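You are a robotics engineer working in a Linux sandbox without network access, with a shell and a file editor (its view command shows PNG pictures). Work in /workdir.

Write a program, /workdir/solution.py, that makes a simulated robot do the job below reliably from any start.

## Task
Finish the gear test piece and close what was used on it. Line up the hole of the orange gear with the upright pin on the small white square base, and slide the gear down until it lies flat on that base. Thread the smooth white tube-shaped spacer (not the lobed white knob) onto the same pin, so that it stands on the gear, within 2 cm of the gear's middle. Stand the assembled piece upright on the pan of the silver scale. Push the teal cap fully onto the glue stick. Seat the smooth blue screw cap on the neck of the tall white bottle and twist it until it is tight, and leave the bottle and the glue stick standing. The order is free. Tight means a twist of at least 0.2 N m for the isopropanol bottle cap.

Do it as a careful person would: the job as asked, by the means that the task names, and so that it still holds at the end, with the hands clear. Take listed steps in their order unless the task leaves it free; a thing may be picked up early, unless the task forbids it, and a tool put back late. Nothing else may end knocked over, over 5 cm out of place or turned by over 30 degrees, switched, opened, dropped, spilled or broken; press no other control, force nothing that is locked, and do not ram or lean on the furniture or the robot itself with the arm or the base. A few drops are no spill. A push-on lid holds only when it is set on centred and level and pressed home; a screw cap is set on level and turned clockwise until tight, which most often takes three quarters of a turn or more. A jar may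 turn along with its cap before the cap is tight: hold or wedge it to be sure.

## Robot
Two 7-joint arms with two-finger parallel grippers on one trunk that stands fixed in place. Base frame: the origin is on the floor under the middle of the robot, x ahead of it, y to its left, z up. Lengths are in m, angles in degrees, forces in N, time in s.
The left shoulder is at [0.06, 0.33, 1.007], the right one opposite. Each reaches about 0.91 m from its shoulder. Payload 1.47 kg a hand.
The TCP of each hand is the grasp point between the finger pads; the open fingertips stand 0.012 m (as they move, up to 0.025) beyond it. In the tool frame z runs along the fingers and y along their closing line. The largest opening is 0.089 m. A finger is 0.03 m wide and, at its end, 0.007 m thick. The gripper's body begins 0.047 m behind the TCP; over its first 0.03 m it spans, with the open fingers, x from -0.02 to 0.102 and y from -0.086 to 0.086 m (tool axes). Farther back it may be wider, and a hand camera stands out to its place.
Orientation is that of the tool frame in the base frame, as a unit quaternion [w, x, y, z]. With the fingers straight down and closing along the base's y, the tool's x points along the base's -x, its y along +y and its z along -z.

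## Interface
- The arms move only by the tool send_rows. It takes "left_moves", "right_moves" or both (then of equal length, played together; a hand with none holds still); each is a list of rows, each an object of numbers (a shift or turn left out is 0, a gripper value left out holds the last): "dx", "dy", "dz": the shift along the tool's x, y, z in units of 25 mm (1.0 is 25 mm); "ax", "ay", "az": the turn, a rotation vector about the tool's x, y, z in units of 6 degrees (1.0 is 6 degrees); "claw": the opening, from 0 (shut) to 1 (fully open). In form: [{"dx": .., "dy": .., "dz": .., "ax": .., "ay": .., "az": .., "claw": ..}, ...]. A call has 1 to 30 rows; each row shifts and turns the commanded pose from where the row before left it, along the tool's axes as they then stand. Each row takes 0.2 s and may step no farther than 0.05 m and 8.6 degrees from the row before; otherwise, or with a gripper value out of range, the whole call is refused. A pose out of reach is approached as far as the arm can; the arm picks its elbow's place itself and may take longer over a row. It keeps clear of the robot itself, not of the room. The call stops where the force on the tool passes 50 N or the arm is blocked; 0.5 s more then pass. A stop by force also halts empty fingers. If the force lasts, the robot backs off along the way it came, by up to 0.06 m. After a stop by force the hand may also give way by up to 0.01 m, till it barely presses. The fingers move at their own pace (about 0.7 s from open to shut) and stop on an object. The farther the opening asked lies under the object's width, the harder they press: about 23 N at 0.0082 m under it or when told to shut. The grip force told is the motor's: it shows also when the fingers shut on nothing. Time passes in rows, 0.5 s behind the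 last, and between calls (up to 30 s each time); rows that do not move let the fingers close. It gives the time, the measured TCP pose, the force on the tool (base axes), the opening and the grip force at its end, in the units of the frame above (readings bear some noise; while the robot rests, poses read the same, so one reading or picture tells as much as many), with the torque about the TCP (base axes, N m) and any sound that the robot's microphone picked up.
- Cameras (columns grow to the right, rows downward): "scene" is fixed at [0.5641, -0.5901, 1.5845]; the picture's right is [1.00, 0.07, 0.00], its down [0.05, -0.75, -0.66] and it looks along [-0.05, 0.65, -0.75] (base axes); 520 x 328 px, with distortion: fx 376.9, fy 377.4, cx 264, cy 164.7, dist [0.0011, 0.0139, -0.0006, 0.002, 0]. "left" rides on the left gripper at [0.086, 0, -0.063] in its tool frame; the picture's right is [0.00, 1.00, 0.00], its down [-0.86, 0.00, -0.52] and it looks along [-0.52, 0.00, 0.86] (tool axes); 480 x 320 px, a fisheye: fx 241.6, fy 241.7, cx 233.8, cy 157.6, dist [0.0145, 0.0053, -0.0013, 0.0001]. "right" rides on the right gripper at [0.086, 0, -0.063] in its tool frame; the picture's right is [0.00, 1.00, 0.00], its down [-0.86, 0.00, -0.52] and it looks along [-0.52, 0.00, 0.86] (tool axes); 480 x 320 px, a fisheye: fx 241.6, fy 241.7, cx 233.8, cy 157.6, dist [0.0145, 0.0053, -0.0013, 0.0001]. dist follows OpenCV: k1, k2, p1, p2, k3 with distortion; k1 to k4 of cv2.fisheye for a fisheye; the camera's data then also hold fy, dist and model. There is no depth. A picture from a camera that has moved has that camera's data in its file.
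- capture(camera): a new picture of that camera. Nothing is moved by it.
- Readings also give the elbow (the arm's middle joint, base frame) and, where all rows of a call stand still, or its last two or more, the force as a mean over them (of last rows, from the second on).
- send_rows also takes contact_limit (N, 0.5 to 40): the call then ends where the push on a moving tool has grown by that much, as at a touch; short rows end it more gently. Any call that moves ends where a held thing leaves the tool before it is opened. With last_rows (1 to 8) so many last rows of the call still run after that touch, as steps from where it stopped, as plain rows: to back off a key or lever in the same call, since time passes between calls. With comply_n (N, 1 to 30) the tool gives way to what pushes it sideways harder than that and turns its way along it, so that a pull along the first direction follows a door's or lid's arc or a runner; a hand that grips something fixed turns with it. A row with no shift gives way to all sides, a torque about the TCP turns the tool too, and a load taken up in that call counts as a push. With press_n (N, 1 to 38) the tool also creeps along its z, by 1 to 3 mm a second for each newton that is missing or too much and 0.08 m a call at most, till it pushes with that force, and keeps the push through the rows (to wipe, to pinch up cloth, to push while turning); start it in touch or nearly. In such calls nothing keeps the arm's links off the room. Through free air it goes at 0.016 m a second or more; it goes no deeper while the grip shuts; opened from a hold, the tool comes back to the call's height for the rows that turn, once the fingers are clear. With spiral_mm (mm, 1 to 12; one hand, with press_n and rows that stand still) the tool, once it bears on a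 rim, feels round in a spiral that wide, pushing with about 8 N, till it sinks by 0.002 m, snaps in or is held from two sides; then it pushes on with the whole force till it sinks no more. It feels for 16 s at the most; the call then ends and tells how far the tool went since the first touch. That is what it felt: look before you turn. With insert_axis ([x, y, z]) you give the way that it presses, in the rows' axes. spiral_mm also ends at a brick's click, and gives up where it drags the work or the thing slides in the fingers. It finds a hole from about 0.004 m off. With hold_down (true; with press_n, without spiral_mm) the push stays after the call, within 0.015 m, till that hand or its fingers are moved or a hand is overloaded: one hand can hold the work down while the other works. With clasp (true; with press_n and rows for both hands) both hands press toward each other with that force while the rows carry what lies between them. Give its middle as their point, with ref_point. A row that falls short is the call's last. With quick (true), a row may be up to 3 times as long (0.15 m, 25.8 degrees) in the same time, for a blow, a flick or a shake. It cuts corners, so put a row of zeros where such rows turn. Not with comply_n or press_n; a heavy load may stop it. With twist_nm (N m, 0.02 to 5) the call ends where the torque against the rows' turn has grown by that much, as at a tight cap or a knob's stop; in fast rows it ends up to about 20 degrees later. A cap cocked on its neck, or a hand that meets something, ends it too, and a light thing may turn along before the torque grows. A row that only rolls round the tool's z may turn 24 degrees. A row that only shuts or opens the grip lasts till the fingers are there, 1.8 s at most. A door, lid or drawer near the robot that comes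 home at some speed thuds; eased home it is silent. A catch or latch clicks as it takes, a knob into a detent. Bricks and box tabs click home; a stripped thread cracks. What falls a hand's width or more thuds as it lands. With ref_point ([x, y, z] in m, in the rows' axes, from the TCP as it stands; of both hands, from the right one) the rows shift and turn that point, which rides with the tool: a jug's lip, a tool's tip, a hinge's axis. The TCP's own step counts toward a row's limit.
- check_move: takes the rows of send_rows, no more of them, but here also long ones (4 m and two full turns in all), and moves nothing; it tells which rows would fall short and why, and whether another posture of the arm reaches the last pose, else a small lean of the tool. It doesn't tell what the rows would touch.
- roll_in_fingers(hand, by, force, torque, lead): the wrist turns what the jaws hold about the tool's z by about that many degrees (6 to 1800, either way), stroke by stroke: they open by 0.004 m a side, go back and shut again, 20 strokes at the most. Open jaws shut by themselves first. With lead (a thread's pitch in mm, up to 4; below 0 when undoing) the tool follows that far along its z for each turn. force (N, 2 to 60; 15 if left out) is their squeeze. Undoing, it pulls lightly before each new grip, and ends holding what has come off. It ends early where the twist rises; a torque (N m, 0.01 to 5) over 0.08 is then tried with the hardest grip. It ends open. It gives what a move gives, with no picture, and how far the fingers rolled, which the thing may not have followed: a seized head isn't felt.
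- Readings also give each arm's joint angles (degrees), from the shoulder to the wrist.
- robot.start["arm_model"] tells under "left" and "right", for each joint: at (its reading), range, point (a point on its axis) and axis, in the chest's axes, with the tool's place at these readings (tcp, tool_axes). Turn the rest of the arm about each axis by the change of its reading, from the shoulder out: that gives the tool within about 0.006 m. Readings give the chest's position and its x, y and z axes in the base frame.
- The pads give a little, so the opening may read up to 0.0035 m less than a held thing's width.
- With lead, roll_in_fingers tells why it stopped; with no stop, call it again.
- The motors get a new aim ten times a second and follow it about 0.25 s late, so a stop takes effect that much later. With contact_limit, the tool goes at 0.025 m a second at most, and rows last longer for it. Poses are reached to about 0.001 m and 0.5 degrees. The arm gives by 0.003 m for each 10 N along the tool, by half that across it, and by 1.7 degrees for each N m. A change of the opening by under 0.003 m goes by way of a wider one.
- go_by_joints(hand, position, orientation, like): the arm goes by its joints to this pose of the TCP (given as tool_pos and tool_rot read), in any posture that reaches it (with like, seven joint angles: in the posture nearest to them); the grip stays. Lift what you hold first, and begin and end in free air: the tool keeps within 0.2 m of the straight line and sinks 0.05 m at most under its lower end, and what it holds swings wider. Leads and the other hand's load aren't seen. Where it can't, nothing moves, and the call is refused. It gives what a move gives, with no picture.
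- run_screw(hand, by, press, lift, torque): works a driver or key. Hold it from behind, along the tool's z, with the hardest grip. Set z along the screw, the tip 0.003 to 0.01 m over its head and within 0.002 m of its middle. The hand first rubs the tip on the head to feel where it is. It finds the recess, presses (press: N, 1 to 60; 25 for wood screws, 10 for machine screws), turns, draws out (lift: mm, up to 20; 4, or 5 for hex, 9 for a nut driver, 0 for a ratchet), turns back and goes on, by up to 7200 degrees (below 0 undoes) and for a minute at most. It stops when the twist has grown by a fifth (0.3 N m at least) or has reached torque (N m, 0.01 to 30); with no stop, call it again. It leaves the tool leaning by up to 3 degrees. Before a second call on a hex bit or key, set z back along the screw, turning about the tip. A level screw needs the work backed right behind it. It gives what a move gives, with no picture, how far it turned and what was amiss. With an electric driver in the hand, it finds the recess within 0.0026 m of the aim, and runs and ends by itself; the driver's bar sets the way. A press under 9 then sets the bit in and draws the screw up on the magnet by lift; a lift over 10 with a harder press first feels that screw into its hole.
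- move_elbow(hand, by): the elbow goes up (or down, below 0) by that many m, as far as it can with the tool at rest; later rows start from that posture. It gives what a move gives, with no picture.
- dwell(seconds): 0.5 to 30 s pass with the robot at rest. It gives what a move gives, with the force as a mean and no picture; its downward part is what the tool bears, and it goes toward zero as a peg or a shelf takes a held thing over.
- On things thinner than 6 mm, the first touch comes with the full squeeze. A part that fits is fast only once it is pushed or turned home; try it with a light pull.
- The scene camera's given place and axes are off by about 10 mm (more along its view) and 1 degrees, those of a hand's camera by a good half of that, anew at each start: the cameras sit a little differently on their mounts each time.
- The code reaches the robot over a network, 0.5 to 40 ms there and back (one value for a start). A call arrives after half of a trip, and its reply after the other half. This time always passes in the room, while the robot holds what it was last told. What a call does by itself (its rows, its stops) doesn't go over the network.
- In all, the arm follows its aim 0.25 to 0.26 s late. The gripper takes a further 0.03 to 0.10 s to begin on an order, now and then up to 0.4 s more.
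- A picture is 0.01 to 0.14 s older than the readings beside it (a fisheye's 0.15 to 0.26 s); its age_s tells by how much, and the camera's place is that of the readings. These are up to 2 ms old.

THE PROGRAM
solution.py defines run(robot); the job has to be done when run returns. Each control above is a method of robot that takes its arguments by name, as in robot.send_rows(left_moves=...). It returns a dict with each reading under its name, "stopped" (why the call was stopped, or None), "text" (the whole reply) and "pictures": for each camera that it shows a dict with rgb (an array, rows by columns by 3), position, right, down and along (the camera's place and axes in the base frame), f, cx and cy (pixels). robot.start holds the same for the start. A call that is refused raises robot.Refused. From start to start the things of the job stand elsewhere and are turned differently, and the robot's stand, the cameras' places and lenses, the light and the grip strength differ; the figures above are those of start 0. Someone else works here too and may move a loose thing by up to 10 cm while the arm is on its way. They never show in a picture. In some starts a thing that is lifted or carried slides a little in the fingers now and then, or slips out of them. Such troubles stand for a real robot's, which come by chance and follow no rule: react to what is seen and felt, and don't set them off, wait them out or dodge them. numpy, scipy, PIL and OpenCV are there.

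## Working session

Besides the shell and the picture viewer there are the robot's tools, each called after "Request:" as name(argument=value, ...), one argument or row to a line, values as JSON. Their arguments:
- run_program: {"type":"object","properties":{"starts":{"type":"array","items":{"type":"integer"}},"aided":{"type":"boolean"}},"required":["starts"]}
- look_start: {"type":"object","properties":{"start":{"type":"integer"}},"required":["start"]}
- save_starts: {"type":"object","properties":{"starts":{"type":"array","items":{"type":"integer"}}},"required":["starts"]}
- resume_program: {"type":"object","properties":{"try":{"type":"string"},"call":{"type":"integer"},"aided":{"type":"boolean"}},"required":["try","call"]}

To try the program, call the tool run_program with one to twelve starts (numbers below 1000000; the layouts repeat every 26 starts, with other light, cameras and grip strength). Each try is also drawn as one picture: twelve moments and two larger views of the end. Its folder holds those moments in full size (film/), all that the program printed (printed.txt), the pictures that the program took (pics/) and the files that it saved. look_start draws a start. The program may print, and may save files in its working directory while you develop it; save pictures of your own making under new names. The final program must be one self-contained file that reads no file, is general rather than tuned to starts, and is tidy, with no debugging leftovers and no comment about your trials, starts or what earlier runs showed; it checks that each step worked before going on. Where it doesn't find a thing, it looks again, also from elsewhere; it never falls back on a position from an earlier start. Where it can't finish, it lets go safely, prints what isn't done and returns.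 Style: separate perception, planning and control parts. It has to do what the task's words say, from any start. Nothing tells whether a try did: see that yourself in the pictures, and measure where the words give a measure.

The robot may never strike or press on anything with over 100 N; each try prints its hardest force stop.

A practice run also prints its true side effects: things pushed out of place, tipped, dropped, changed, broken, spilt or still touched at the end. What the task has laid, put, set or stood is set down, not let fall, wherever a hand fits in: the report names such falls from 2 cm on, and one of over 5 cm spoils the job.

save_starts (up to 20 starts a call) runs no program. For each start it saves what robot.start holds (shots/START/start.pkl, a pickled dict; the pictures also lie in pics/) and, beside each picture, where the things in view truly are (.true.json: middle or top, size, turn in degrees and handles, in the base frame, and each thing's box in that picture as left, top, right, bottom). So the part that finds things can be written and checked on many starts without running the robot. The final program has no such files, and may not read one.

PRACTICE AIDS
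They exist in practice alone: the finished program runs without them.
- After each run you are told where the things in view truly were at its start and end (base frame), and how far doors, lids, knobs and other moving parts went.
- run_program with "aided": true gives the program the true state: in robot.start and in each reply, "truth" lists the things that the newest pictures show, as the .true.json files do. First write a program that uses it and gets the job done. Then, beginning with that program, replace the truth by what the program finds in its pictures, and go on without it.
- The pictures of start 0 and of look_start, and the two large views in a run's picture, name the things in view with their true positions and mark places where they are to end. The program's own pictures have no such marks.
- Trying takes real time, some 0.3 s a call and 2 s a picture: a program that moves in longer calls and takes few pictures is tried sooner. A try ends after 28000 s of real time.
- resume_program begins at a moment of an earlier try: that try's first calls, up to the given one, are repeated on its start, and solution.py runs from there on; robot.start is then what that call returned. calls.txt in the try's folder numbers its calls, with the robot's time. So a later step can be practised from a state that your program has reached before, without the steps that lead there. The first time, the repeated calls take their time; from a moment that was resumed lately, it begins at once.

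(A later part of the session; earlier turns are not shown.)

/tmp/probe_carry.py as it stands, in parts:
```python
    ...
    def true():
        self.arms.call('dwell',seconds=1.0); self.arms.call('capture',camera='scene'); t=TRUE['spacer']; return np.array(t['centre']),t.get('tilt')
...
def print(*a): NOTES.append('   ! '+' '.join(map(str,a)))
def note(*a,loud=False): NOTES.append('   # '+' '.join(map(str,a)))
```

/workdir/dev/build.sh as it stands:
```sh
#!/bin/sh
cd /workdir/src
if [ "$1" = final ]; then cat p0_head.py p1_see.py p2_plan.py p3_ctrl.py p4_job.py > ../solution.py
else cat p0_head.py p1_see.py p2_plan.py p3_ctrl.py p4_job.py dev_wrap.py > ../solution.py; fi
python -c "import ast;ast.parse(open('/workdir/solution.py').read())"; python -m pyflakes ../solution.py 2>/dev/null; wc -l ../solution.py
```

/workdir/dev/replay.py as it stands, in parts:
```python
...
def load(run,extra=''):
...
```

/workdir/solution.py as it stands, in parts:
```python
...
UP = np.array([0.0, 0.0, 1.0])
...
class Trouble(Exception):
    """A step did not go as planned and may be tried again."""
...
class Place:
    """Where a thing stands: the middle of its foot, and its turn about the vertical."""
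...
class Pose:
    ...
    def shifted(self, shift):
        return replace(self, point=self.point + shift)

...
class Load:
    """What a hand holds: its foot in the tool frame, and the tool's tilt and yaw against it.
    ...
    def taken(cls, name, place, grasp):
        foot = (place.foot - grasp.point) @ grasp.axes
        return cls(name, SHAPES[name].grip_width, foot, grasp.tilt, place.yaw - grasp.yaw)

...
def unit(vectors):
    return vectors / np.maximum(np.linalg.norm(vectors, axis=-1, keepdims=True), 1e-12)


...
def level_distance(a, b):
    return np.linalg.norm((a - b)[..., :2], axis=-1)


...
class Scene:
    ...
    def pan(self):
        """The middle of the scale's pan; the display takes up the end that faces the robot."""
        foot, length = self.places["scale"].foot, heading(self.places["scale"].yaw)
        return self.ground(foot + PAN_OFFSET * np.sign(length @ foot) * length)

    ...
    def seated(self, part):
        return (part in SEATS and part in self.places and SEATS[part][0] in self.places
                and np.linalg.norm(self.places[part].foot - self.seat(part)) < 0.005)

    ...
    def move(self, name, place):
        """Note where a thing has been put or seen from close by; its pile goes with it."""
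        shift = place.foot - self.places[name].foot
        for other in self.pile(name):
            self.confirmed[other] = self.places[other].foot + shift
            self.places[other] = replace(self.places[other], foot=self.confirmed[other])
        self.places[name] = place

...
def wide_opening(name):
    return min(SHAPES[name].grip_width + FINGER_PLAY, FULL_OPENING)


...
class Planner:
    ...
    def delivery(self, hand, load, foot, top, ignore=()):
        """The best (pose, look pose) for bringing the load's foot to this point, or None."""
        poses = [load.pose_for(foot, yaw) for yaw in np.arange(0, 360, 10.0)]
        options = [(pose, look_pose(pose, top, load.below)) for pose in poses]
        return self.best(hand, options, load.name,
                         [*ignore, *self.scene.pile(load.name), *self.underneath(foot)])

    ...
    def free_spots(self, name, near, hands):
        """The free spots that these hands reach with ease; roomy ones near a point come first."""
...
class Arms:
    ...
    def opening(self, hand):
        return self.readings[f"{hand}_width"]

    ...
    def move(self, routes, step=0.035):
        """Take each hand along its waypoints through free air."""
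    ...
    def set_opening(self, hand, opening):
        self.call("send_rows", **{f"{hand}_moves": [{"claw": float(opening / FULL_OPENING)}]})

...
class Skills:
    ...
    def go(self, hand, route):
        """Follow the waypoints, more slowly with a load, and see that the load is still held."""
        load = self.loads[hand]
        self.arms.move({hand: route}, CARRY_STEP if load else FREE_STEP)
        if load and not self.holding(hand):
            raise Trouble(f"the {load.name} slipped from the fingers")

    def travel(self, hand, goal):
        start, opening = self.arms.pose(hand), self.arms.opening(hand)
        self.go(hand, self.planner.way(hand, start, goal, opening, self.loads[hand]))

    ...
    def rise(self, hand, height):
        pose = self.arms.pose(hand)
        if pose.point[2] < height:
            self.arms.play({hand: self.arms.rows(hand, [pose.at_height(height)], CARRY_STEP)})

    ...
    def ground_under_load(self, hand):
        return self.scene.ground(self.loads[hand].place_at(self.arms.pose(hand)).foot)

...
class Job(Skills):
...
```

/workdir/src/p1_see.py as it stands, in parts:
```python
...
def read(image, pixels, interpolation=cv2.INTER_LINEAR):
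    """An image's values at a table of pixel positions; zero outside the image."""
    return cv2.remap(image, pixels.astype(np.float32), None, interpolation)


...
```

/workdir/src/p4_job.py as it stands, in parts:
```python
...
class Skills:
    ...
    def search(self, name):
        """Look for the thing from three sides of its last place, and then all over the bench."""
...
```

```bash
cd /workdir; sed -n '/^class OutlineFit/,/^def solid/p' src/p1_see.py; sed -n '/^class Bench/,/^@dataclass/p' src/p1_see.py; python - <<'E'
import glob,re,numpy as np,json
Q={}
for f in glob.glob('/workdir/runs/0[3-6]*/notes.txt'):
    for l in open(f):
        k=re.search(r'measure spacer (\d+) q ([\d.]+)',l)
        if k: Q.setdefault(min(int(k[1]),4),[]).append(float(k[2]))
for n,q in sorted(Q.items()):
    print(n,len(q),np.histogram(q,np.r_[0,.33,.5,.6,.72,.8,.85,.9,.95,1.01])[0])
for f in sorted(glob.glob('/workdir/shots/*/pics/*.true.json'))[:200]:
    t=json.load(open(f)); t=t if isinstance(t,list) else t['things']
    k=[x for x in t if 'knob' in x['name']]
    if k: print(f,k); break
E
```

```text
class OutlineFit:
    """Fits a thing's edges to views, first by a grid search and then to a fraction of a pixel."""

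    def __init__(self, look, views, covers=()):
        edges, self.period, self.on_any_shade = look.edges, look.period, look.on_any_shade
        self.views = [(view, view.without(view.open_pixels, covers)) for view in views]
        self.points = np.concatenate([edge.points for edge in edges])
        self.tangents = np.concatenate([outline_tangents(edge.points) for edge in edges])
        self.owners = np.repeat(np.eye(len(edges)), [len(edge.points) for edge in edges], axis=0)
        self.mixes = self.owners @ [edge.mix for edge in edges]
        self.faces = self.owners @ [edge.faces for edge in edges]
        self.lean = Rotation.from_euler("y", look.lean, degrees=True).as_matrix()

    def samples(self, foot, yaw):
        """For each view: which edge points it shows, their places and outward picture normals."""
        turn = yaw_turn(yaw) @ self.lean
        points, tangents = foot + self.points @ turn.T, self.tangents @ turn.T
        walls = np.cross(tangents, turn[:, 2])
        for view, mask in self.views:
            pixels = view.project(points)
            along = unit(view.project(points + 1e-4 * tangents) - pixels)
            sights = unit(view.point - points)
            facing = np.column_stack([np.sum(walls * sights, -1), sights @ turn[:, 2]])
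            shown = read(mask, pixels[None], cv2.INTER_NEAREST)[0] > 0
            shown &= (sights[:, 2] > 0.45) & np.any(self.faces * facing > (0.025, 0.3), -1)
            if shown.any():
                yield view, shown, points[shown], along[shown, ::-1] * [-1, 1]

    def contrast(self, view, pixels, normals, mixes, span):
        """The fall of the colour mix across the edge, and the brightness there."""
        inner, outer = (read(view.colour, pixels + side * span * normals) for side in (-1, 1))
        brightness = 30.0 + np.mean(inner + outer, -1) / 2
        if self.on_any_shade:
            return 0.6 * np.linalg.norm(inner - outer, axis=-1), brightness
        return np.sum((inner - outer) * mixes, -1), brightness

    def coarse(self, foot, shifts):
        """The (foot, yaw), over these shifts and all yaws, at which the edges stand out most."""
        best = (-np.inf, foot, 0.0)
        step = np.degrees(0.0016 / np.linalg.norm(self.points[:, :2], axis=-1).max()) + 0.5
        for yaw in np.arange(0.0, max(self.period, step), step):
            total, count = np.zeros(len(shifts)), 1
            for view, shown, points, normals in self.samples(foot, yaw):
                pixels = view.project(points + shifts[:, None])
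                fall, level = self.contrast(view, pixels, normals, self.mixes[shown], 1.3)
                total, count = total + np.tanh(6 * fall / level).sum(1), count + len(points)
            if total.max() / count > best[0]:
                best = (total.max() / count, foot + shifts[total.argmax()], yaw)
        return best[1:]

    def edge_offsets(self, view, pixels, normals, mixes):
        """How far outward, in pixels, each point's edge lies, and how clear it is (0 to 1)."""
        steps = np.arange(-2.5, 2.51, 0.25)
        across = pixels + steps[:, None, None] * normals
        fall, level = self.contrast(view, across, normals, mixes, 0.8)
        peak, steepest = fall.argmax(0), fall.max(0)
        top = np.maximum(fall - 0.7 * steepest, 0.0) * (np.abs(steps[:, None] - steps[peak]) < 1.3)
        clear = ramp(steepest / level.mean(0), 0.025, 0.09) * (peak > 0) * (peak < len(steps) - 1)
        return steps @ top / (top.sum(0) + 1e-9), clear

    def fine(self, foot, yaw, free_height=False):
        """The fitted place and the share of the outline that was found there.

        Blur makes an edge look a little wider or narrower than it is, so each edge may swell,
        unless the height is wanted: that shows only in the edges' size.
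        """
        stiffness = np.diag([0.3, 0.3, 0.01 if free_height else 1e6, 0.01 if self.period else 1e6]
                            + [1e6 if free_height else 6.0] * self.owners.shape[1])
        swells, quality = np.zeros(self.owners.shape[1]), 0.0
        for tolerance in (1.5, 1.0, 0.7, 0.5, 0.5):
            found = []
            for view, shown, points, normals in self.samples(foot, yaw):
                pixels = view.project(points)
                nudges = [*(0.001 * np.eye(3)), np.radians(1.0) * np.cross(UP, points - foot)]
                slopes = [np.sum((view.project(points + nudge) - pixels) * normals, -1)
                          for nudge in nudges]
                found.append((np.column_stack([*slopes, self.owners[shown]]),
                              *self.edge_offsets(view, pixels, normals, self.mixes[shown])))
            if sum(len(rows) for rows, _, _ in found) < 0.25 * len(self.points):
                return Place(foot, yaw), 0.0
            rows, offsets, clears = map(np.concatenate, zip(*found))
            weights = clears / (1 + ((offsets - rows[:, 4:] @ swells) / tolerance) ** 2)
            weighted = rows.T * weights
            step = np.linalg.solve(weighted @ rows + stiffness, weighted @ offsets)
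            foot, yaw, swells = foot + 0.001 * step[:3], yaw + step[3], step[4:]
            quality = np.mean(clears * (np.abs(offsets - rows @ step) < 1.0))
        return Place(foot, yaw), quality


def outline_tangents(points):
    """Unit tangents of a closed outline, each from the nearer neighbours only."""
    ahead = np.roll(points, -1, 0) - points
    links = unit(ahead) * (np.linalg.norm(ahead, axis=-1, keepdims=True)
                           < 1.3 * np.median(np.linalg.norm(ahead, axis=-1)) + 0.001)
    return unit(links + np.roll(links, 1, 0))


def shift_grid(reach, step, *directions):
    ticks = np.arange(-reach, reach + step / 2, step)
    return np.array(list(product(ticks, repeat=len(directions)))) @ np.array(directions)


def solid(name, foot):
class Bench:
    """The bench top: its outline and where clutter lies on it."""

    def __init__(self, scene, views):
        self.grid = level_grid(MAP_CELL, scene.height)
        wood = (cv2.blur(colour_map(views, "wood", self.grid), (3, 3)) > 0.4).astype(np.uint8)
        patches, _ = ndimage.label(cv2.morphologyEx(wood, cv2.MORPH_OPEN, np.ones((7, 7))))
        largest = patches == 1 + np.argmax(np.bincount(patches.ravel())[1:])
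        outline = cv2.convexHull(cv2.findNonZero(largest.astype(np.uint8)))
        top = cv2.fillConvexPoly(np.zeros_like(wood), outline, 1)
        clutter = cv2.erode(top, np.ones((9, 9))) > wood
        for name in scene.places:
            clutter &= scene.beside(name, self.grid) > 0.006 + 0.3 * SHAPES[name].height
        clutter = cv2.morphologyEx(clutter.astype(np.uint8), cv2.MORPH_OPEN, np.ones((4, 4)))
        self.from_edge = ndimage.distance_transform_edt(top) * MAP_CELL
        self.from_clutter = ndimage.distance_transform_edt(clutter == 0) * MAP_CELL

    def cell(self, points):
        cells = np.round((points - self.grid[0, 0])[..., :2] / MAP_CELL).astype(int)
        return tuple(np.moveaxis(np.clip(cells, 0, np.array(self.from_edge.shape) - 1), -1, 0))

    def clutter_distance(self, points):
        return self.from_clutter[self.cell(points)]

    def is_under(self, point):
        """Whether a thing that fell at this point would land well inside the top's edge."""
        return self.from_edge[self.cell(point)] > 0.04

    def spots(self, margin):
        """Points of the top that lie at least this far from its edge."""
        return self.grid[::4, ::4][self.from_edge[::4, ::4] > margin].astype(float)


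@dataclass(frozen=True)
1 800 [ 15   1   1   0   6  14  22  81 660]
2 928 [579 151  61  22   8   4   3   2  98]
3 804 [646 123  24   6   3   1   0   0   1]
4 185 [ 41  17   2   1   1   1  17   0 105]
/workdir/shots/1/pics/000_left.true.json [{'name': 'printed knob', 'centre': [0.66, -0.23, 0.772], 'size': [0.038, 0.033, 0.025], 'yaw': 12.0, 'tilt': 0, 'foot_top_z': [0.76, 0.785], 'box': [78, 187, 94, 205]}]
```

```bash
cd /workdir; python - <<'E'
import glob,re,numpy as np,json
for f in sorted(glob.glob('/workdir/runs/0[2-6]*/notes.txt')):
    L=open(f).read().split('\n'); sc=None
    for l in L:
        k=re.search(r'measure scale \d+ q ([\d.]+) \[\s*([-\d.]+)\s+([-\d.]+)',l)
        if k and sc is None and float(k[1])>.5: sc=np.array([float(k[2]),float(k[3])])
        k=re.search(r'measure spacer (\d+) q ([\d.]+) \[\s*([-\d.]+)\s+([-\d.]+)\s+([-\d.]+)',l)
        if k and sc is not None:
            p=np.array([float(k[3]),float(k[4])]); q=float(k[2]); n=int(k[1])
            knob=np.linalg.norm(p-sc-[-80,-130])<8
            if (knob and (q>.72 or n==1)) or (not knob and n>1 and .72<q<.95): print(f.split('/')[-2],n,q,p,k[5],'KNOB' if knob else '')
E
```

```text
020_start200 16 0.94 [459.1 153.7] 759.3 
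020_start206 16 0.87 [476.9 140.7] 760.3 
021_start206 16 0.88 [476.9 140.7] 760.2 
021_start210 2 0.85 [ 666.7 -250.7] 783.1 
021_start212 2 0.91 [744.   -6.3] 783.5 
021_start212 2 0.84 [743.8  -6.2] 783.5 
021_start216 2 0.78 [ 665.8 -199.8] 782.9 
023_start1004 16 0.84 [ 446.4 -129.8] 759.9 
023_start1012 16 0.84 [478.9 140.5] 760.7 
025_start1025 14 0.86 [ 658.8 -179. ] 760.3 KNOB
025_start1025 1 0.14 [ 662.5 -177.9] 760.3 KNOB
025_start1025 14 0.85 [ 658.7 -179.1] 760.3 KNOB
025_start1025 1 0.16 [ 661.8 -177.7] 760.3 KNOB
025_start1025 14 0.85 [ 658.8 -179. ] 760.3 KNOB
025_start1025 1 0.11 [ 662.7 -178.1] 760.3 KNOB
025_start1025 14 0.86 [ 658.7 -179. ] 760.3 KNOB
025_start1025 1 0.16 [ 661.6 -177.5] 760.3 KNOB
025_start1025 14 0.83 [ 658.7 -179.1] 760.3 KNOB
025_start1025 1 0.16 [ 661.8 -177.7] 760.3 KNOB
025_start1025 14 0.83 [ 658.8 -178.9] 760.3 KNOB
025_start1025 1 0.14 [ 662.4 -177.8] 760.3 KNOB
025_start1025 14 0.82 [ 658.6 -178.9] 760.3 KNOB
025_start1025 1 0.17 [ 662.8 -181.2] 760.3 KNOB
025_start1025 14 0.86 [ 658.9 -179. ] 760.3 KNOB
025_start1025 1 0.16 [ 661.8 -177.6] 760.3 KNOB
025_start1025 14 0.81 [ 658.6 -178.9] 760.3 KNOB
025_start1025 14 0.83 [ 658.6 -179. ] 760.3 KNOB
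025_start1025 1 0.14 [ 662.3 -178.1] 760.3 KNOB
025_start1025 14 0.84 [ 658.8 -178.7] 760.3 KNOB
025_start1025 1 0.15 [ 662.1 -182. ] 760.3 KNOB
025_start1025 14 0.85 [ 658.8 -179.1] 760.3 KNOB
025_start1025 1 0.17 [ 662.8 -181. ] 760.3 KNOB
025_start1025 14 0.85 [ 658.8 -178.9] 760.3 KNOB
025_start1025 1 0.13 [ 658.9 -177. ] 760.3 KNOB
025_start1025 14 0.83 [ 658.9 -178.9] 760.3 KNOB
025_start1025 1 0.18 [ 659.2 -177. ] 760.3 KNOB
025_start1025 14 0.85 [ 658.9 -179. ] 760.3 KNOB
025_start1025 1 0.15 [ 658.9 -176.8] 760.3 KNOB
025_start1025 14 0.85 [ 658.8 -178.8] 760.3 KNOB
025_start1025 1 0.16 [ 658.8 -177.1] 760.3 KNOB
025_start1025 14 0.83 [ 658.7 -178.9] 760.3 KNOB
025_start1025 1 0.15 [ 662.3 -177.7] 760.3 KNOB
025_start1025 14 0.83 [ 658.9 -178.9] 760.3 KNOB
025_start1025 1 0.17 [ 659.2 -176.7] 760.3 KNOB
025_start1025 14 0.86 [ 658.9 -179. ] 760.3 KNOB
025_start1025 1 0.12 [ 662.6 -178.1] 760.3 KNOB
025_start1025 14 0.84 [ 658.7 -178.9] 760.3 KNOB
025_start1025 1 0.17 [ 658.9 -176.8] 760.3 KNOB
025_start1025 14 0.84 [ 658.9 -178.9] 760.3 KNOB
025_start1025 1 0.2 [ 659.2 -176.6] 760.3 KNOB
025_start1025 14 0.85 [ 658.9 -179. ] 760.3 KNOB
025_start1025 14 0.84 [ 658.7 -179. ] 760.3 KNOB
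025_start1025 1 0.19 [ 659.1 -176.9] 760.3 KNOB
025_start1025 14 0.85 [ 658.7 -179. ] 760.3 KNOB
025_start1025 1 0.2 [ 660. -177.] 760.3 KNOB
025_start1025 14 0.85 [ 658.8 -179. ] 760.3 KNOB
025_start1025 1 0.16 [ 662.6 -178.1] 760.3 KNOB
025_start1025 14 0.83 [ 658.8 -179. ] 760.3 KNOB
025_start1025 1 0.21 [ 659.5 -176.9] 760.3 KNOB
025_start1025 14 0.86 [ 658.9 -178.9] 760.3 KNOB
025_start1025 1 0.17 [ 662.9 -181. ] 760.3 KNOB
025_start1025 14 0.85 [ 658.9 -179. ] 760.3 KNOB
025_start1025 1 0.18 [ 659.2 -177. ] 760.3 KNOB
025_start1025 14 0.84 [ 658.7 -179. ] 760.3 KNOB
025_start1025 1 0.16 [ 662.7 -181. ] 760.3 KNOB
025_start1025 14 0.85 [ 658.7 -179. ] 760.3 KNOB
025_start1025 1 0.18 [ 658.7 -177.2] 760.3 KNOB
025_start1025 14 0.83 [ 658.7 -178.9] 760.3 KNOB
025_start1025 1 0.13 [ 662.7 -180.9] 760.3 KNOB
025_start1025 14 0.85 [ 658.7 -179. ] 760.3 KNOB
025_start1025 1 0.19 [ 659.1 -176.8] 760.3 KNOB
025_start1025 14 0.86 [ 658.8 -178.9] 760.3 KNOB
025_start1025 1 0.17 [ 658.9 -176.9] 760.3 KNOB
025_start1025 14 0.85 [ 658.8 -179. ] 760.3 KNOB
025_start1025 1 0.15 [ 662.3 -177.8] 760.3 KNOB
025_start1025 14 0.83 [ 659. -179.] 760.3 KNOB
025_start1025 14 0.86 [ 658.9 -179.1] 760.3 KNOB
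025_start1025 1 0.17 [ 659.5 -176.9] 760.3 KNOB
025_start1025 14 0.86 [ 658.8 -178.9] 760.3 KNOB
025_start1025 1 0.16 [ 659.2 -176.7] 760.3 KNOB
025_start1025 14 0.82 [ 658.7 -178.9] 760.3 KNOB
025_start1025 1 0.18 [ 662.5 -182.1] 760.3 KNOB
025_start1025 14 0.84 [ 658.7 -178.9] 760.3 KNOB
025_start1025 1 0.12 [ 662.6 -178. ] 760.3 KNOB
025_start1025 14 0.84 [ 658.9 -178.9] 760.3 KNOB
025_start1025 1 0.19 [ 659.1 -176.8] 760.3 KNOB
025_start1025 14 0.82 [ 658.9 -178.9] 760.3 KNOB
025_start1025 1 0.17 [ 662.  -181.9] 760.3 KNOB
025_start1025 14 0.84 [ 658.9 -178.9] 760.3 KNOB
025_start1025 1 0.2 [ 659.3 -176.6] 760.3 KNOB
025_start1025 14 0.86 [ 658.8 -179.1] 760.3 KNOB
025_start1025 1 0.14 [ 662.8 -179. ] 760.3 KNOB
025_start1025 14 0.84 [ 658.8 -179. ] 760.3 KNOB
025_start1025 1 0.16 [ 658.9 -176.9] 760.3 KNOB
025_start1025 14 0.84 [ 658.9 -179.1] 760.3 KNOB
025_start1025 1 0.16 [ 662.7 -181.1] 760.3 KNOB
025_start1025 14 0.85 [ 658.9 -179. ] 760.3 KNOB
025_start1025 1 0.17 [ 659.2 -176.6] 760.3 KNOB
025_start1025 14 0.85 [ 658.8 -178.9] 760.3 KNOB
025_start1025 1 0.16 [ 658.9 -176.9] 760.3 KNOB
025_start1025 14 0.85 [ 658.7 -179. ] 760.3 KNOB
025_start1025 14 0.86 [ 659.  -178.9] 760.3 KNOB
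025_start1025 1 0.19 [ 659.6 -176.8] 760.3 KNOB
025_start1025 14 0.83 [ 658.8 -178.8] 760.3 KNOB
025_start1025 1 0.16 [ 662.6 -182.1] 760.3 KNOB
025_start1025 14 0.82 [ 658.8 -178.9] 760.3 KNOB
025_start1025 1 0.17 [ 659.4 -176.8] 760.3 KNOB
025_start1025 14 0.85 [ 658.7 -178.9] 760.3 KNOB
025_start1025 1 0.15 [ 662.3 -177.7] 760.3 KNOB
025_start1025 14 0.85 [ 658.7 -178.9] 760.3 KNOB
025_start1026 1 0.17 [ 662.5 -181.7] 760.3 KNOB
026_start1023 3 0.76 [ 661.2 -231.8] 759.8 KNOB
026_start1023 1 0.15 [ 660.2 -234.8] 759.8 KNOB
026_start1023 3 0.93 [580.  -63.9] 782.8 
026_start1023 2 0.93 [575.  -89.5] 782.8 
026_start1029 2 0.75 [ 611.  -229.7] 760.2 KNOB
026_start1029 1 0.15 [ 613. -231.] 760.2 KNOB
027_start1030 16 0.86 [ 445.5 -129.5] 759.9 
027_start1038 16 0.86 [478.6 140.2] 760.7 
028_start1044 3 0.74 [693.4 -91.5] 778.6 
028_start1044 3 0.8 [ 710.3 -280.1] 760.6 KNOB
028_start1044 1 0.19 [ 713. -282.] 760.6 KNOB
030_start1049 14 0.85 [ 660.5 -229.7] 759.7 KNOB
030_start1049 1 0.19 [ 662.  -227.5] 759.7 KNOB
030_start1050 3 0.76 [ 660.5 -230.5] 759.8 KNOB
030_start1050 1 0.13 [ 662.3 -228.4] 759.8 KNOB
030_start1050 14 0.89 [670.4 -67. ] 800.8 
031_start1055 3 0.84 [ 610.  -231.2] 759.7 KNOB
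031_start1055 2 0.74 [ 609.7 -231.2] 759.7 KNOB
031_start1055 2 0.88 [497.5 -81.8] 782.7 
031_start1056 16 0.85 [ 445.6 -130. ] 759.7 
031_start206 16 0.88 [476.8 140.8] 760.4 
031_start206 2 0.92 [600.   13.5] 783.4 
034_start2018 16 0.84 [ 445.  -129.9] 759.8 
035_start1108 16 0.85 [ 445.3 -129.5] 760.4 
036_start1116 16 0.85 [476.7 140.3] 760.4 
038_start1116 16 0.86 [476.6 140.2] 760.7 
039_start1116 16 0.86 [476.6 140.3] 760.5 
040_start1126 2 0.83 [ 662.  -200.1] 783. 
041_start1132 2 0.94 [549.7  75.5] 782.9 
041_start1134 16 0.85 [ 446.2 -130. ] 760.5 
042_start1140 2 0.77 [ 616.1 -200.4] 783. 
042_start1140 2 0.82 [ 616.6 -200.3] 783. 
042_start1140 2 0.79 [ 616.  -200.4] 783. 
042_start1140 2 0.85 [ 616.9 -200.3] 783. 
042_start1140 2 0.8 [ 616.2 -200.8] 783. 
042_start1140 2 0.78 [ 615.9 -201. ] 783. 
042_start1141 2 0.85 [ 661.2 -199.6] 783.4 
042_start1141 2 0.74 [ 660.9 -175.3] 801.4 
042_start1141 3 0.78 [ 660.5 -230.8] 760.4 KNOB
042_start1141 1 0.17 [ 659.5 -227. ] 760.4 KNOB
042_start1142 16 0.86 [477.4 139.3] 760.1 
043_start1140 14 0.75 [ 610.1 -230. ] 759.3 KNOB
043_start1140 1 0.13 [ 609.8 -227.1] 759.3 KNOB
043_start1142 16 0.86 [477.3 139.2] 761.1 
044_start1139 14 0.89 [ 708.6 -280.1] 760. KNOB
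044_start1139 14 0.87 [ 708.6 -280.1] 760. KNOB
044_start1139 14 0.87 [ 708.4 -280.1] 760. KNOB
044_start1146 2 0.77 [480.1  13.4] 759.9 
051_start2052 16 0.86 [477.7 140.9] 760.3 
058_start530026 16 0.88 [ 445.3 -130.2] 760. 
058_start530034 16 0.86 [477.  139.9] 759.8 
059_start530005 2 0.81 [ 706.8 -246.4] 783.1 
059_start530005 3 0.73 [ 705.8 -246.6] 783.1 
```

```bash
cd /workdir; cat > src/dev_apart.py <<'E'

# ---- development only: leave gear and spacer away from the base, to practise the recovery
_so=Skills.shut_on; _apart=[]
def _so2(self,hand,name,width):
    if name!='axle' or _apart or not self.scene.seated('spacer'): return _so(self,hand,name,width)
    _apart.append(1); arms,sc=self.arms,self.scene
    foot=sc.places['axle'].foot; p=arms.pose(hand).shifted(UP*.009)
    arms.move({hand:[p]}); arms.set_opening(hand,0.0); note('APART',arms.opening(hand),loud=True)
    self.loads[hand]=Load.taken('gear',sc.places['gear'],arms.pose(hand)); sc.carried={'gear','spacer'}
    near=foot+.16*unit((sc.pan()-foot)*[1,1,0])
    spots=self.planner.free_spots('gear',near,[hand]); spots=spots[level_distance(spots,foot)>.11]
    pose=next(pl[0] for s in spots if (pl:=self.planner.delivery(hand,self.loads[hand],s,s[2],ignore=['axle'])))
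    try:
        self.rise(hand,p.point[2]+.06); self.travel(hand,pose.shifted(UP*.07)); self.go(hand,[pose.shifted(UP*.004)])
    finally:
        there=self.ground_under_load(hand); arms.set_opening(hand,wide_opening('axle')); self.loads[hand]=None; sc.carried=set()
        sc.move('axle',Place(there)); self.doubtful.add('axle'); self.rise(hand,sc.height+.12)
    raise Trouble('taken apart on purpose')
Skills.shut_on=_so2
_att=Job.attempt
def _att2(self,step,things): return _att(self,step,things) if 'axle' in things or not things else True
Job.attempt=_att2
E
dev/build.sh; cat src/dev_apart.py >> solution.py; python -m py_compile solution.py
```

```text
2088 ../solution.py
```

Request:
run_program(
  starts=[530067,530061,530062,530063,530064,530065],
)

```text
start 530067: the program ran to its end; ended at 486 s after 329 calls; force stops 0; side effects: none; picture: runs/067_start530067/film.png
truly, at the start (base frame, m): printed gear middle [0.357, -0.059, 0.768], turned 46.0 degrees; test axle foot top [0.363, 0.187, 0.767], turned 150.0 degrees; printed spacer middle [0.336, 0.017, 0.772], turned 40.0 degrees; printed test axle middle [0.363, 0.187, 0.782], turned 150.0 degrees; kitchen scale pan top [0.708, -0.1, 0.778], turned -90.0 degrees; glue stick middle [0.443, 0.156, 0.803], turned -55.0 degrees; isopropanol bottle middle [0.384, -0.254, 0.851], turned -177.0 degrees; glue stick cap middle [0.4, 0.28, 0.774], turned -90.0 degrees; sponge middle [0.6, 0.19, 0.776]; usb stick middle [0.575, 0.34, 0.764], turned -70.0 degrees; isopropanol bottle cap middle [0.45, -0.2, 0.768], turned -90.0 degrees; peeled brim middle [0.685, 0.235, 0.76], turned -162.0 degrees; slipped failed print middle [0.71, 0.112, 0.774], turned -90.0 degrees
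truly, at the end (base frame, m): printed gear middle [0.71, -0.099, 0.794], turned 163.0 degrees; test axle foot top [0.709, -0.1, 0.785], turned 20.0 degrees; printed spacer middle [0.709, -0.1, 0.814], turned 61.0 degrees; printed test axle middle [0.709, -0.1, 0.8], turned 20.0 degrees; kitchen scale pan top [0.708, -0.1, 0.778], turned -90.0 degrees; glue stick middle [0.443, 0.156, 0.803], turned -55.0 degrees; isopropanol bottle middle [0.384, -0.254, 0.851], turned -177.0 degrees; sanding block middle [0.585, 0.52, 0.775], turned -95.0 degrees; glue stick cap middle [0.4, 0.28, 0.774], turned -90.0 degrees
truly, parts that move: kitchen scale tare button slides from 0 (shut) to 2 (open) mm: -0 at the start, -0 to -0 on the way, -0 at the end
116 APART 0.052
121 Trouble: taken apart on purpose
132 askew spacer None None
168 askew spacer None None
168 Trouble: something has come off the axle
184 askew spacer (array([500.,  68., 788.]), 0, 0.0) None
201 Trouble: the spacer had to be stood up
273 in hand spacer later [ 1.96  0.3  -0.46] true 
296 Trouble: the move was stopped: stopped in row 27 (right hand): the held thing left the tool; the commanded pos

start 530061: the program ran to its end; ended at 456 s after 318 calls; force stops 0; side effects: none; picture: runs/067_start530061/film.png
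truly, at the start (base frame, m): printed gear middle [0.414, -0.057, 0.768], turned 134.0 degrees; test axle foot top [0.49, 0.09, 0.767], turned 7.0 degrees; printed spacer middle [0.508, -0.151, 0.772], turned -19.0 degrees; printed test axle middle [0.49, 0.09, 0.782], turned 7.0 degrees; kitchen scale pan top [0.708, -0.1, 0.778], turned -90.0 degrees; glue stick middle [0.323, 0.285, 0.803], turned 1.0 degrees; isopropanol bottle middle [0.365, -0.158, 0.851], turned 69.0 degrees; glue stick cap middle [0.4, 0.28, 0.774], turned -90.0 degrees; isopropanol bottle cap middle [0.45, -0.2, 0.768], turned -90.0 degrees; sponge middle [0.6, 0.19, 0.776]; kitchen scale tare button middle [0.604, -0.155, 0.779], slid to -0.0 (shut 0.0, open 0.002)
truly, at the end (base frame, m): printed gear middle [0.71, -0.1, 0.794], turned 81.0 degrees; test axle foot top [0.709, -0.1, 0.785], turned 20.0 degrees; printed spacer middle [0.708, -0.1, 0.814], turned 79.0 degrees; printed test axle middle [0.709, -0.1, 0.8], turned 20.0 degrees; kitchen scale pan top [0.708, -0.1, 0.778], turned -90.0 degrees; glue stick middle [0.323, 0.285, 0.803], turned 1.0 degrees; isopropanol bottle middle [0.365, -0.158, 0.851], turned 69.0 degrees; sanding block middle [0.585, 0.52, 0.775], turned -95.0 degrees; glue stick cap middle [0.4, 0.28, 0.774], turned -90.0 degrees
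truly, parts that move: kitchen scale tare button slides from 0 (shut) to 2 (open) mm: -0 at the start, -0 to -0 on the way, -0 at the end
113 APART 0.0515
118 Trouble: taken apart on purpose
128 askew spacer None None
165 askew spacer None None
165 Trouble: something has come off the axle
181 askew spacer (array([612.,  39., 788.]), 0, 0.0) None
197 Trouble: the spacer had to be stood up

start 530062: the program ran to its end; ended at 446 s after 301 calls; force stops 1, the hardest at 50 N; side effects: none; picture: runs/067_start530062/film.png
truly, at the start (base frame, m): printed gear middle [0.572, 0.132, 0.768], turned 91.0 degrees; test axle foot top [0.624, -0.076, 0.767], turned -74.0 degrees; printed spacer middle [0.447, 0.176, 0.772], turned 162.0 degrees; printed test axle middle [0.624, -0.076, 0.782], turned -74.0 degrees; kitchen scale pan top [0.808, -0.1, 0.778], turned -90.0 degrees; glue stick middle [0.413, 0.102, 0.803], turned 135.0 degrees; isopropanol bottle middle [0.587, -0.285, 0.851], turned 164.0 degrees; isopropanol bottle cap middle [0.55, -0.2, 0.768], turned -90.0 degrees
truly, at the end (base frame, m): printed gear middle [0.808, -0.1, 0.794], turned 171.0 degrees; test axle foot top [0.809, -0.101, 0.785], turned -70.0 degrees; printed spacer middle [0.808, -0.101, 0.814], turned -172.0 degrees; printed test axle middle [0.809, -0.101, 0.8], turned -70.0 degrees; kitchen scale pan top [0.808, -0.1, 0.778], turned -90.0 degrees; glue stick middle [0.413, 0.102, 0.803], turned 135.0 degrees; isopropanol bottle middle [0.587, -0.285, 0.851], turned 164.0 degrees
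truly, parts that move: kitchen scale tare button slides from 0 (shut) to 2 (open) mm: -0 at the start, -0 to -0 on the way, -0 at the end
94 Trouble: the left hand fell short of its aim
109 APART 0.0526
113 Trouble: the gear slipped from the fingers
123 askew spacer None None
159 askew spacer None None
159 Trouble: something has come off the axle
183 askew spacer (array([629.,  41., 788.]), 0, 0.0) None
200 Trouble: the spacer had to be stood up

start 530063: the program ran to its end; ended at 572 s after 417 calls; force stops 0; side effects: bin spacer white tipped; picture: runs/067_start530063/film.png
truly, at the start (base frame, m): printed gear middle [0.515, 0.195, 0.768], turned -104.0 degrees; test axle foot top [0.578, -0.022, 0.767], turned 98.0 degrees; printed spacer middle [0.372, -0.197, 0.772], turned 132.0 degrees; printed test axle middle [0.578, -0.022, 0.782], turned 98.0 degrees; kitchen scale pan top [0.758, -0.1, 0.778], turned -90.0 degrees; glue stick middle [0.414, 0.387, 0.803], turned -96.0 degrees; isopropanol bottle middle [0.454, 0.068, 0.851], turned 177.0 degrees; glue stick cap middle [0.45, 0.28, 0.774], turned -90.0 degrees; isopropanol bottle cap middle [0.5, -0.2, 0.768], turned -90.0 degrees; usb stick middle [0.625, 0.34, 0.764], turned -70.0 degrees; sponge middle [0.65, 0.19, 0.776]; kitchen scale tare button middle [0.654, -0.155, 0.779], slid to -0.0 (shut 0.0, open 0.002)
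truly, at the end (base frame, m): printed gear middle [0.759, -0.101, 0.794], turned 38.0 degrees; test axle foot top [0.759, -0.1, 0.785], turned 110.0 degrees; printed spacer middle [0.761, -0.1, 0.814], turned 153.0 degrees; printed test axle middle [0.759, -0.1, 0.8], turned 110.0 degrees; kitchen scale pan top [0.758, -0.1, 0.778], turned -90.0 degrees; glue stick middle [0.414, 0.387, 0.803], turned -96.0 degrees; isopropanol bottle middle [0.454, 0.068, 0.851], turned 177.0 degrees; glue stick cap middle [0.45, 0.28, 0.774], turned -90.0 degrees
truly, parts that move: kitchen scale tare button slides from 0 (shut) to 2 (open) mm: -0 at the start, -0 to -0 on the way, -0 at the end; filament dryer key slides from 0 (shut) to 3 (open) mm: -0 at the start, -0 to -0 on the way, -0 at the end
82 Trouble: the move was stopped: stopped in row 22 (right hand): the held thing left the tool; the commanded pos
93 measure spacer 1 q 0.16 [ 662.4 -228.6  760.3] [1.9  2.23]
102 askew spacer (array([ 451., -101.,  775.]), 13, 90.0) None
116 Trouble: the spacer had to be stood up
171 APART 0.0521
176 Trouble: taken apart on purpose
191 askew spacer None None
227 askew spacer None None
227 Trouble: something has come off the axle
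237 askew axle None None
284 askew spacer (array([ 742., -241.,  789.]), 0, 0.0) None
299 Trouble: the spacer had to be stood up
377 Trouble: the move was stopped: stopped in row 7 (right hand): the held thing left the tool; the commanded pose

start 530064: the program ran to its end; ended at 458 s after 305 calls; force stops 0; side effects: none; picture: runs/067_start530064/film.png
truly, at the start (base frame, m): printed gear middle [0.42, 0.335, 0.768], turned 47.0 degrees; test axle foot top [0.517, 0.055, 0.767], turned -71.0 degrees; printed spacer middle [0.475, 0.171, 0.772], turned 0.0 degrees; printed test axle middle [0.517, 0.055, 0.782], turned -71.0 degrees; kitchen scale pan top [0.758, -0.15, 0.778], turned -90.0 degrees; glue stick middle [0.557, 0.437, 0.803], turned -29.0 degrees; isopropanol bottle middle [0.516, -0.122, 0.851], turned -15.0 degrees; glue stick cap middle [0.45, 0.23, 0.774], turned -90.0 degrees; usb stick middle [0.625, 0.29, 0.764], turned -70.0 degrees; sponge middle [0.65, 0.14, 0.776]
truly, at the end (base frame, m): printed gear middle [0.75, -0.151, 0.794], turned -121.0 degrees; test axle foot top [0.75, -0.15, 0.785], turned -80.0 degrees; printed spacer middle [0.75, -0.15, 0.814], turned 141.0 degrees; printed test axle middle [0.75, -0.15, 0.8], turned -80.0 degrees; kitchen scale pan top [0.758, -0.15, 0.778], turned -90.0 degrees; glue stick middle [0.557, 0.437, 0.803], turned -29.0 degrees; isopropanol bottle middle [0.516, -0.122, 0.851], turned -15.0 degrees
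truly, parts that move: kitchen scale tare button slides from 0 (shut) to 2 (open) mm: -0 at the start, -0 to -0 on the way, -0 at the end
40 measure gear 1 q 0.02 [412.9 330.1 760. ] [-7.43 -4.7 ]
118 APART 0.0529
123 Trouble: taken apart on purpose
132 askew spacer None None
169 askew spacer None None
169 Trouble: something has come off the axle
185 askew spacer (array([638.,  -9., 789.]), 0, 0.0) None
198 Trouble: the spacer had to be stood up
268 in hand spacer later [-0.05 -0.12 -3.18] true

start 530065: the program ran to its end; ended at 534 s after 382 calls; force stops 0; side effects: none; picture: runs/067_start530065/film.png
truly, at the start (base frame, m): printed gear middle [0.423, 0.166, 0.768], turned 164.0 degrees; test axle foot top [0.529, 0.194, 0.767], turned -167.0 degrees; printed spacer middle [0.487, 0.024, 0.772], turned -154.0 degrees; printed test axle middle [0.529, 0.194, 0.782], turned -167.0 degrees; kitchen scale pan top [0.808, -0.1, 0.778], turned -90.0 degrees; glue stick middle [0.615, 0.402, 0.803], turned 127.0 degrees; isopropanol bottle middle [0.606, 0.068, 0.851], turned -7.0 degrees; isopropanol bottle cap middle [0.55, -0.2, 0.768], turned -90.0 degrees; glue stick cap middle [0.5, 0.28, 0.774], turned -90.0 degrees
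truly, at the end (base frame, m): printed gear middle [0.808, -0.1, 0.794], turned 125.0 degrees; test axle foot top [0.808, -0.099, 0.785], turned -160.0 degrees; printed spacer middle [0.808, -0.1, 0.814], turned -118.0 degrees; printed test axle middle [0.808, -0.099, 0.8], turned -160.0 degrees; kitchen scale pan top [0.808, -0.1, 0.778], turned -90.0 degrees; glue stick middle [0.615, 0.402, 0.803], turned 127.0 degrees; isopropanol bottle middle [0.606, 0.068, 0.851], turned -7.0 degrees
truly, parts that move: kitchen scale tare button slides from 0 (shut) to 2 (open) mm: -0 at the start, -0 to -0 on the way, -0 at the end
106 APART 0.0522
111 Trouble: taken apart on purpose
120 askew spacer None None
157 askew spacer None None
157 Trouble: something has come off the axle
167 askew axle None None
215 askew spacer (array([621., -80., 789.]), 0, 0.0) None
227 Trouble: the spacer had to be stood up
242 askew axle None None
```

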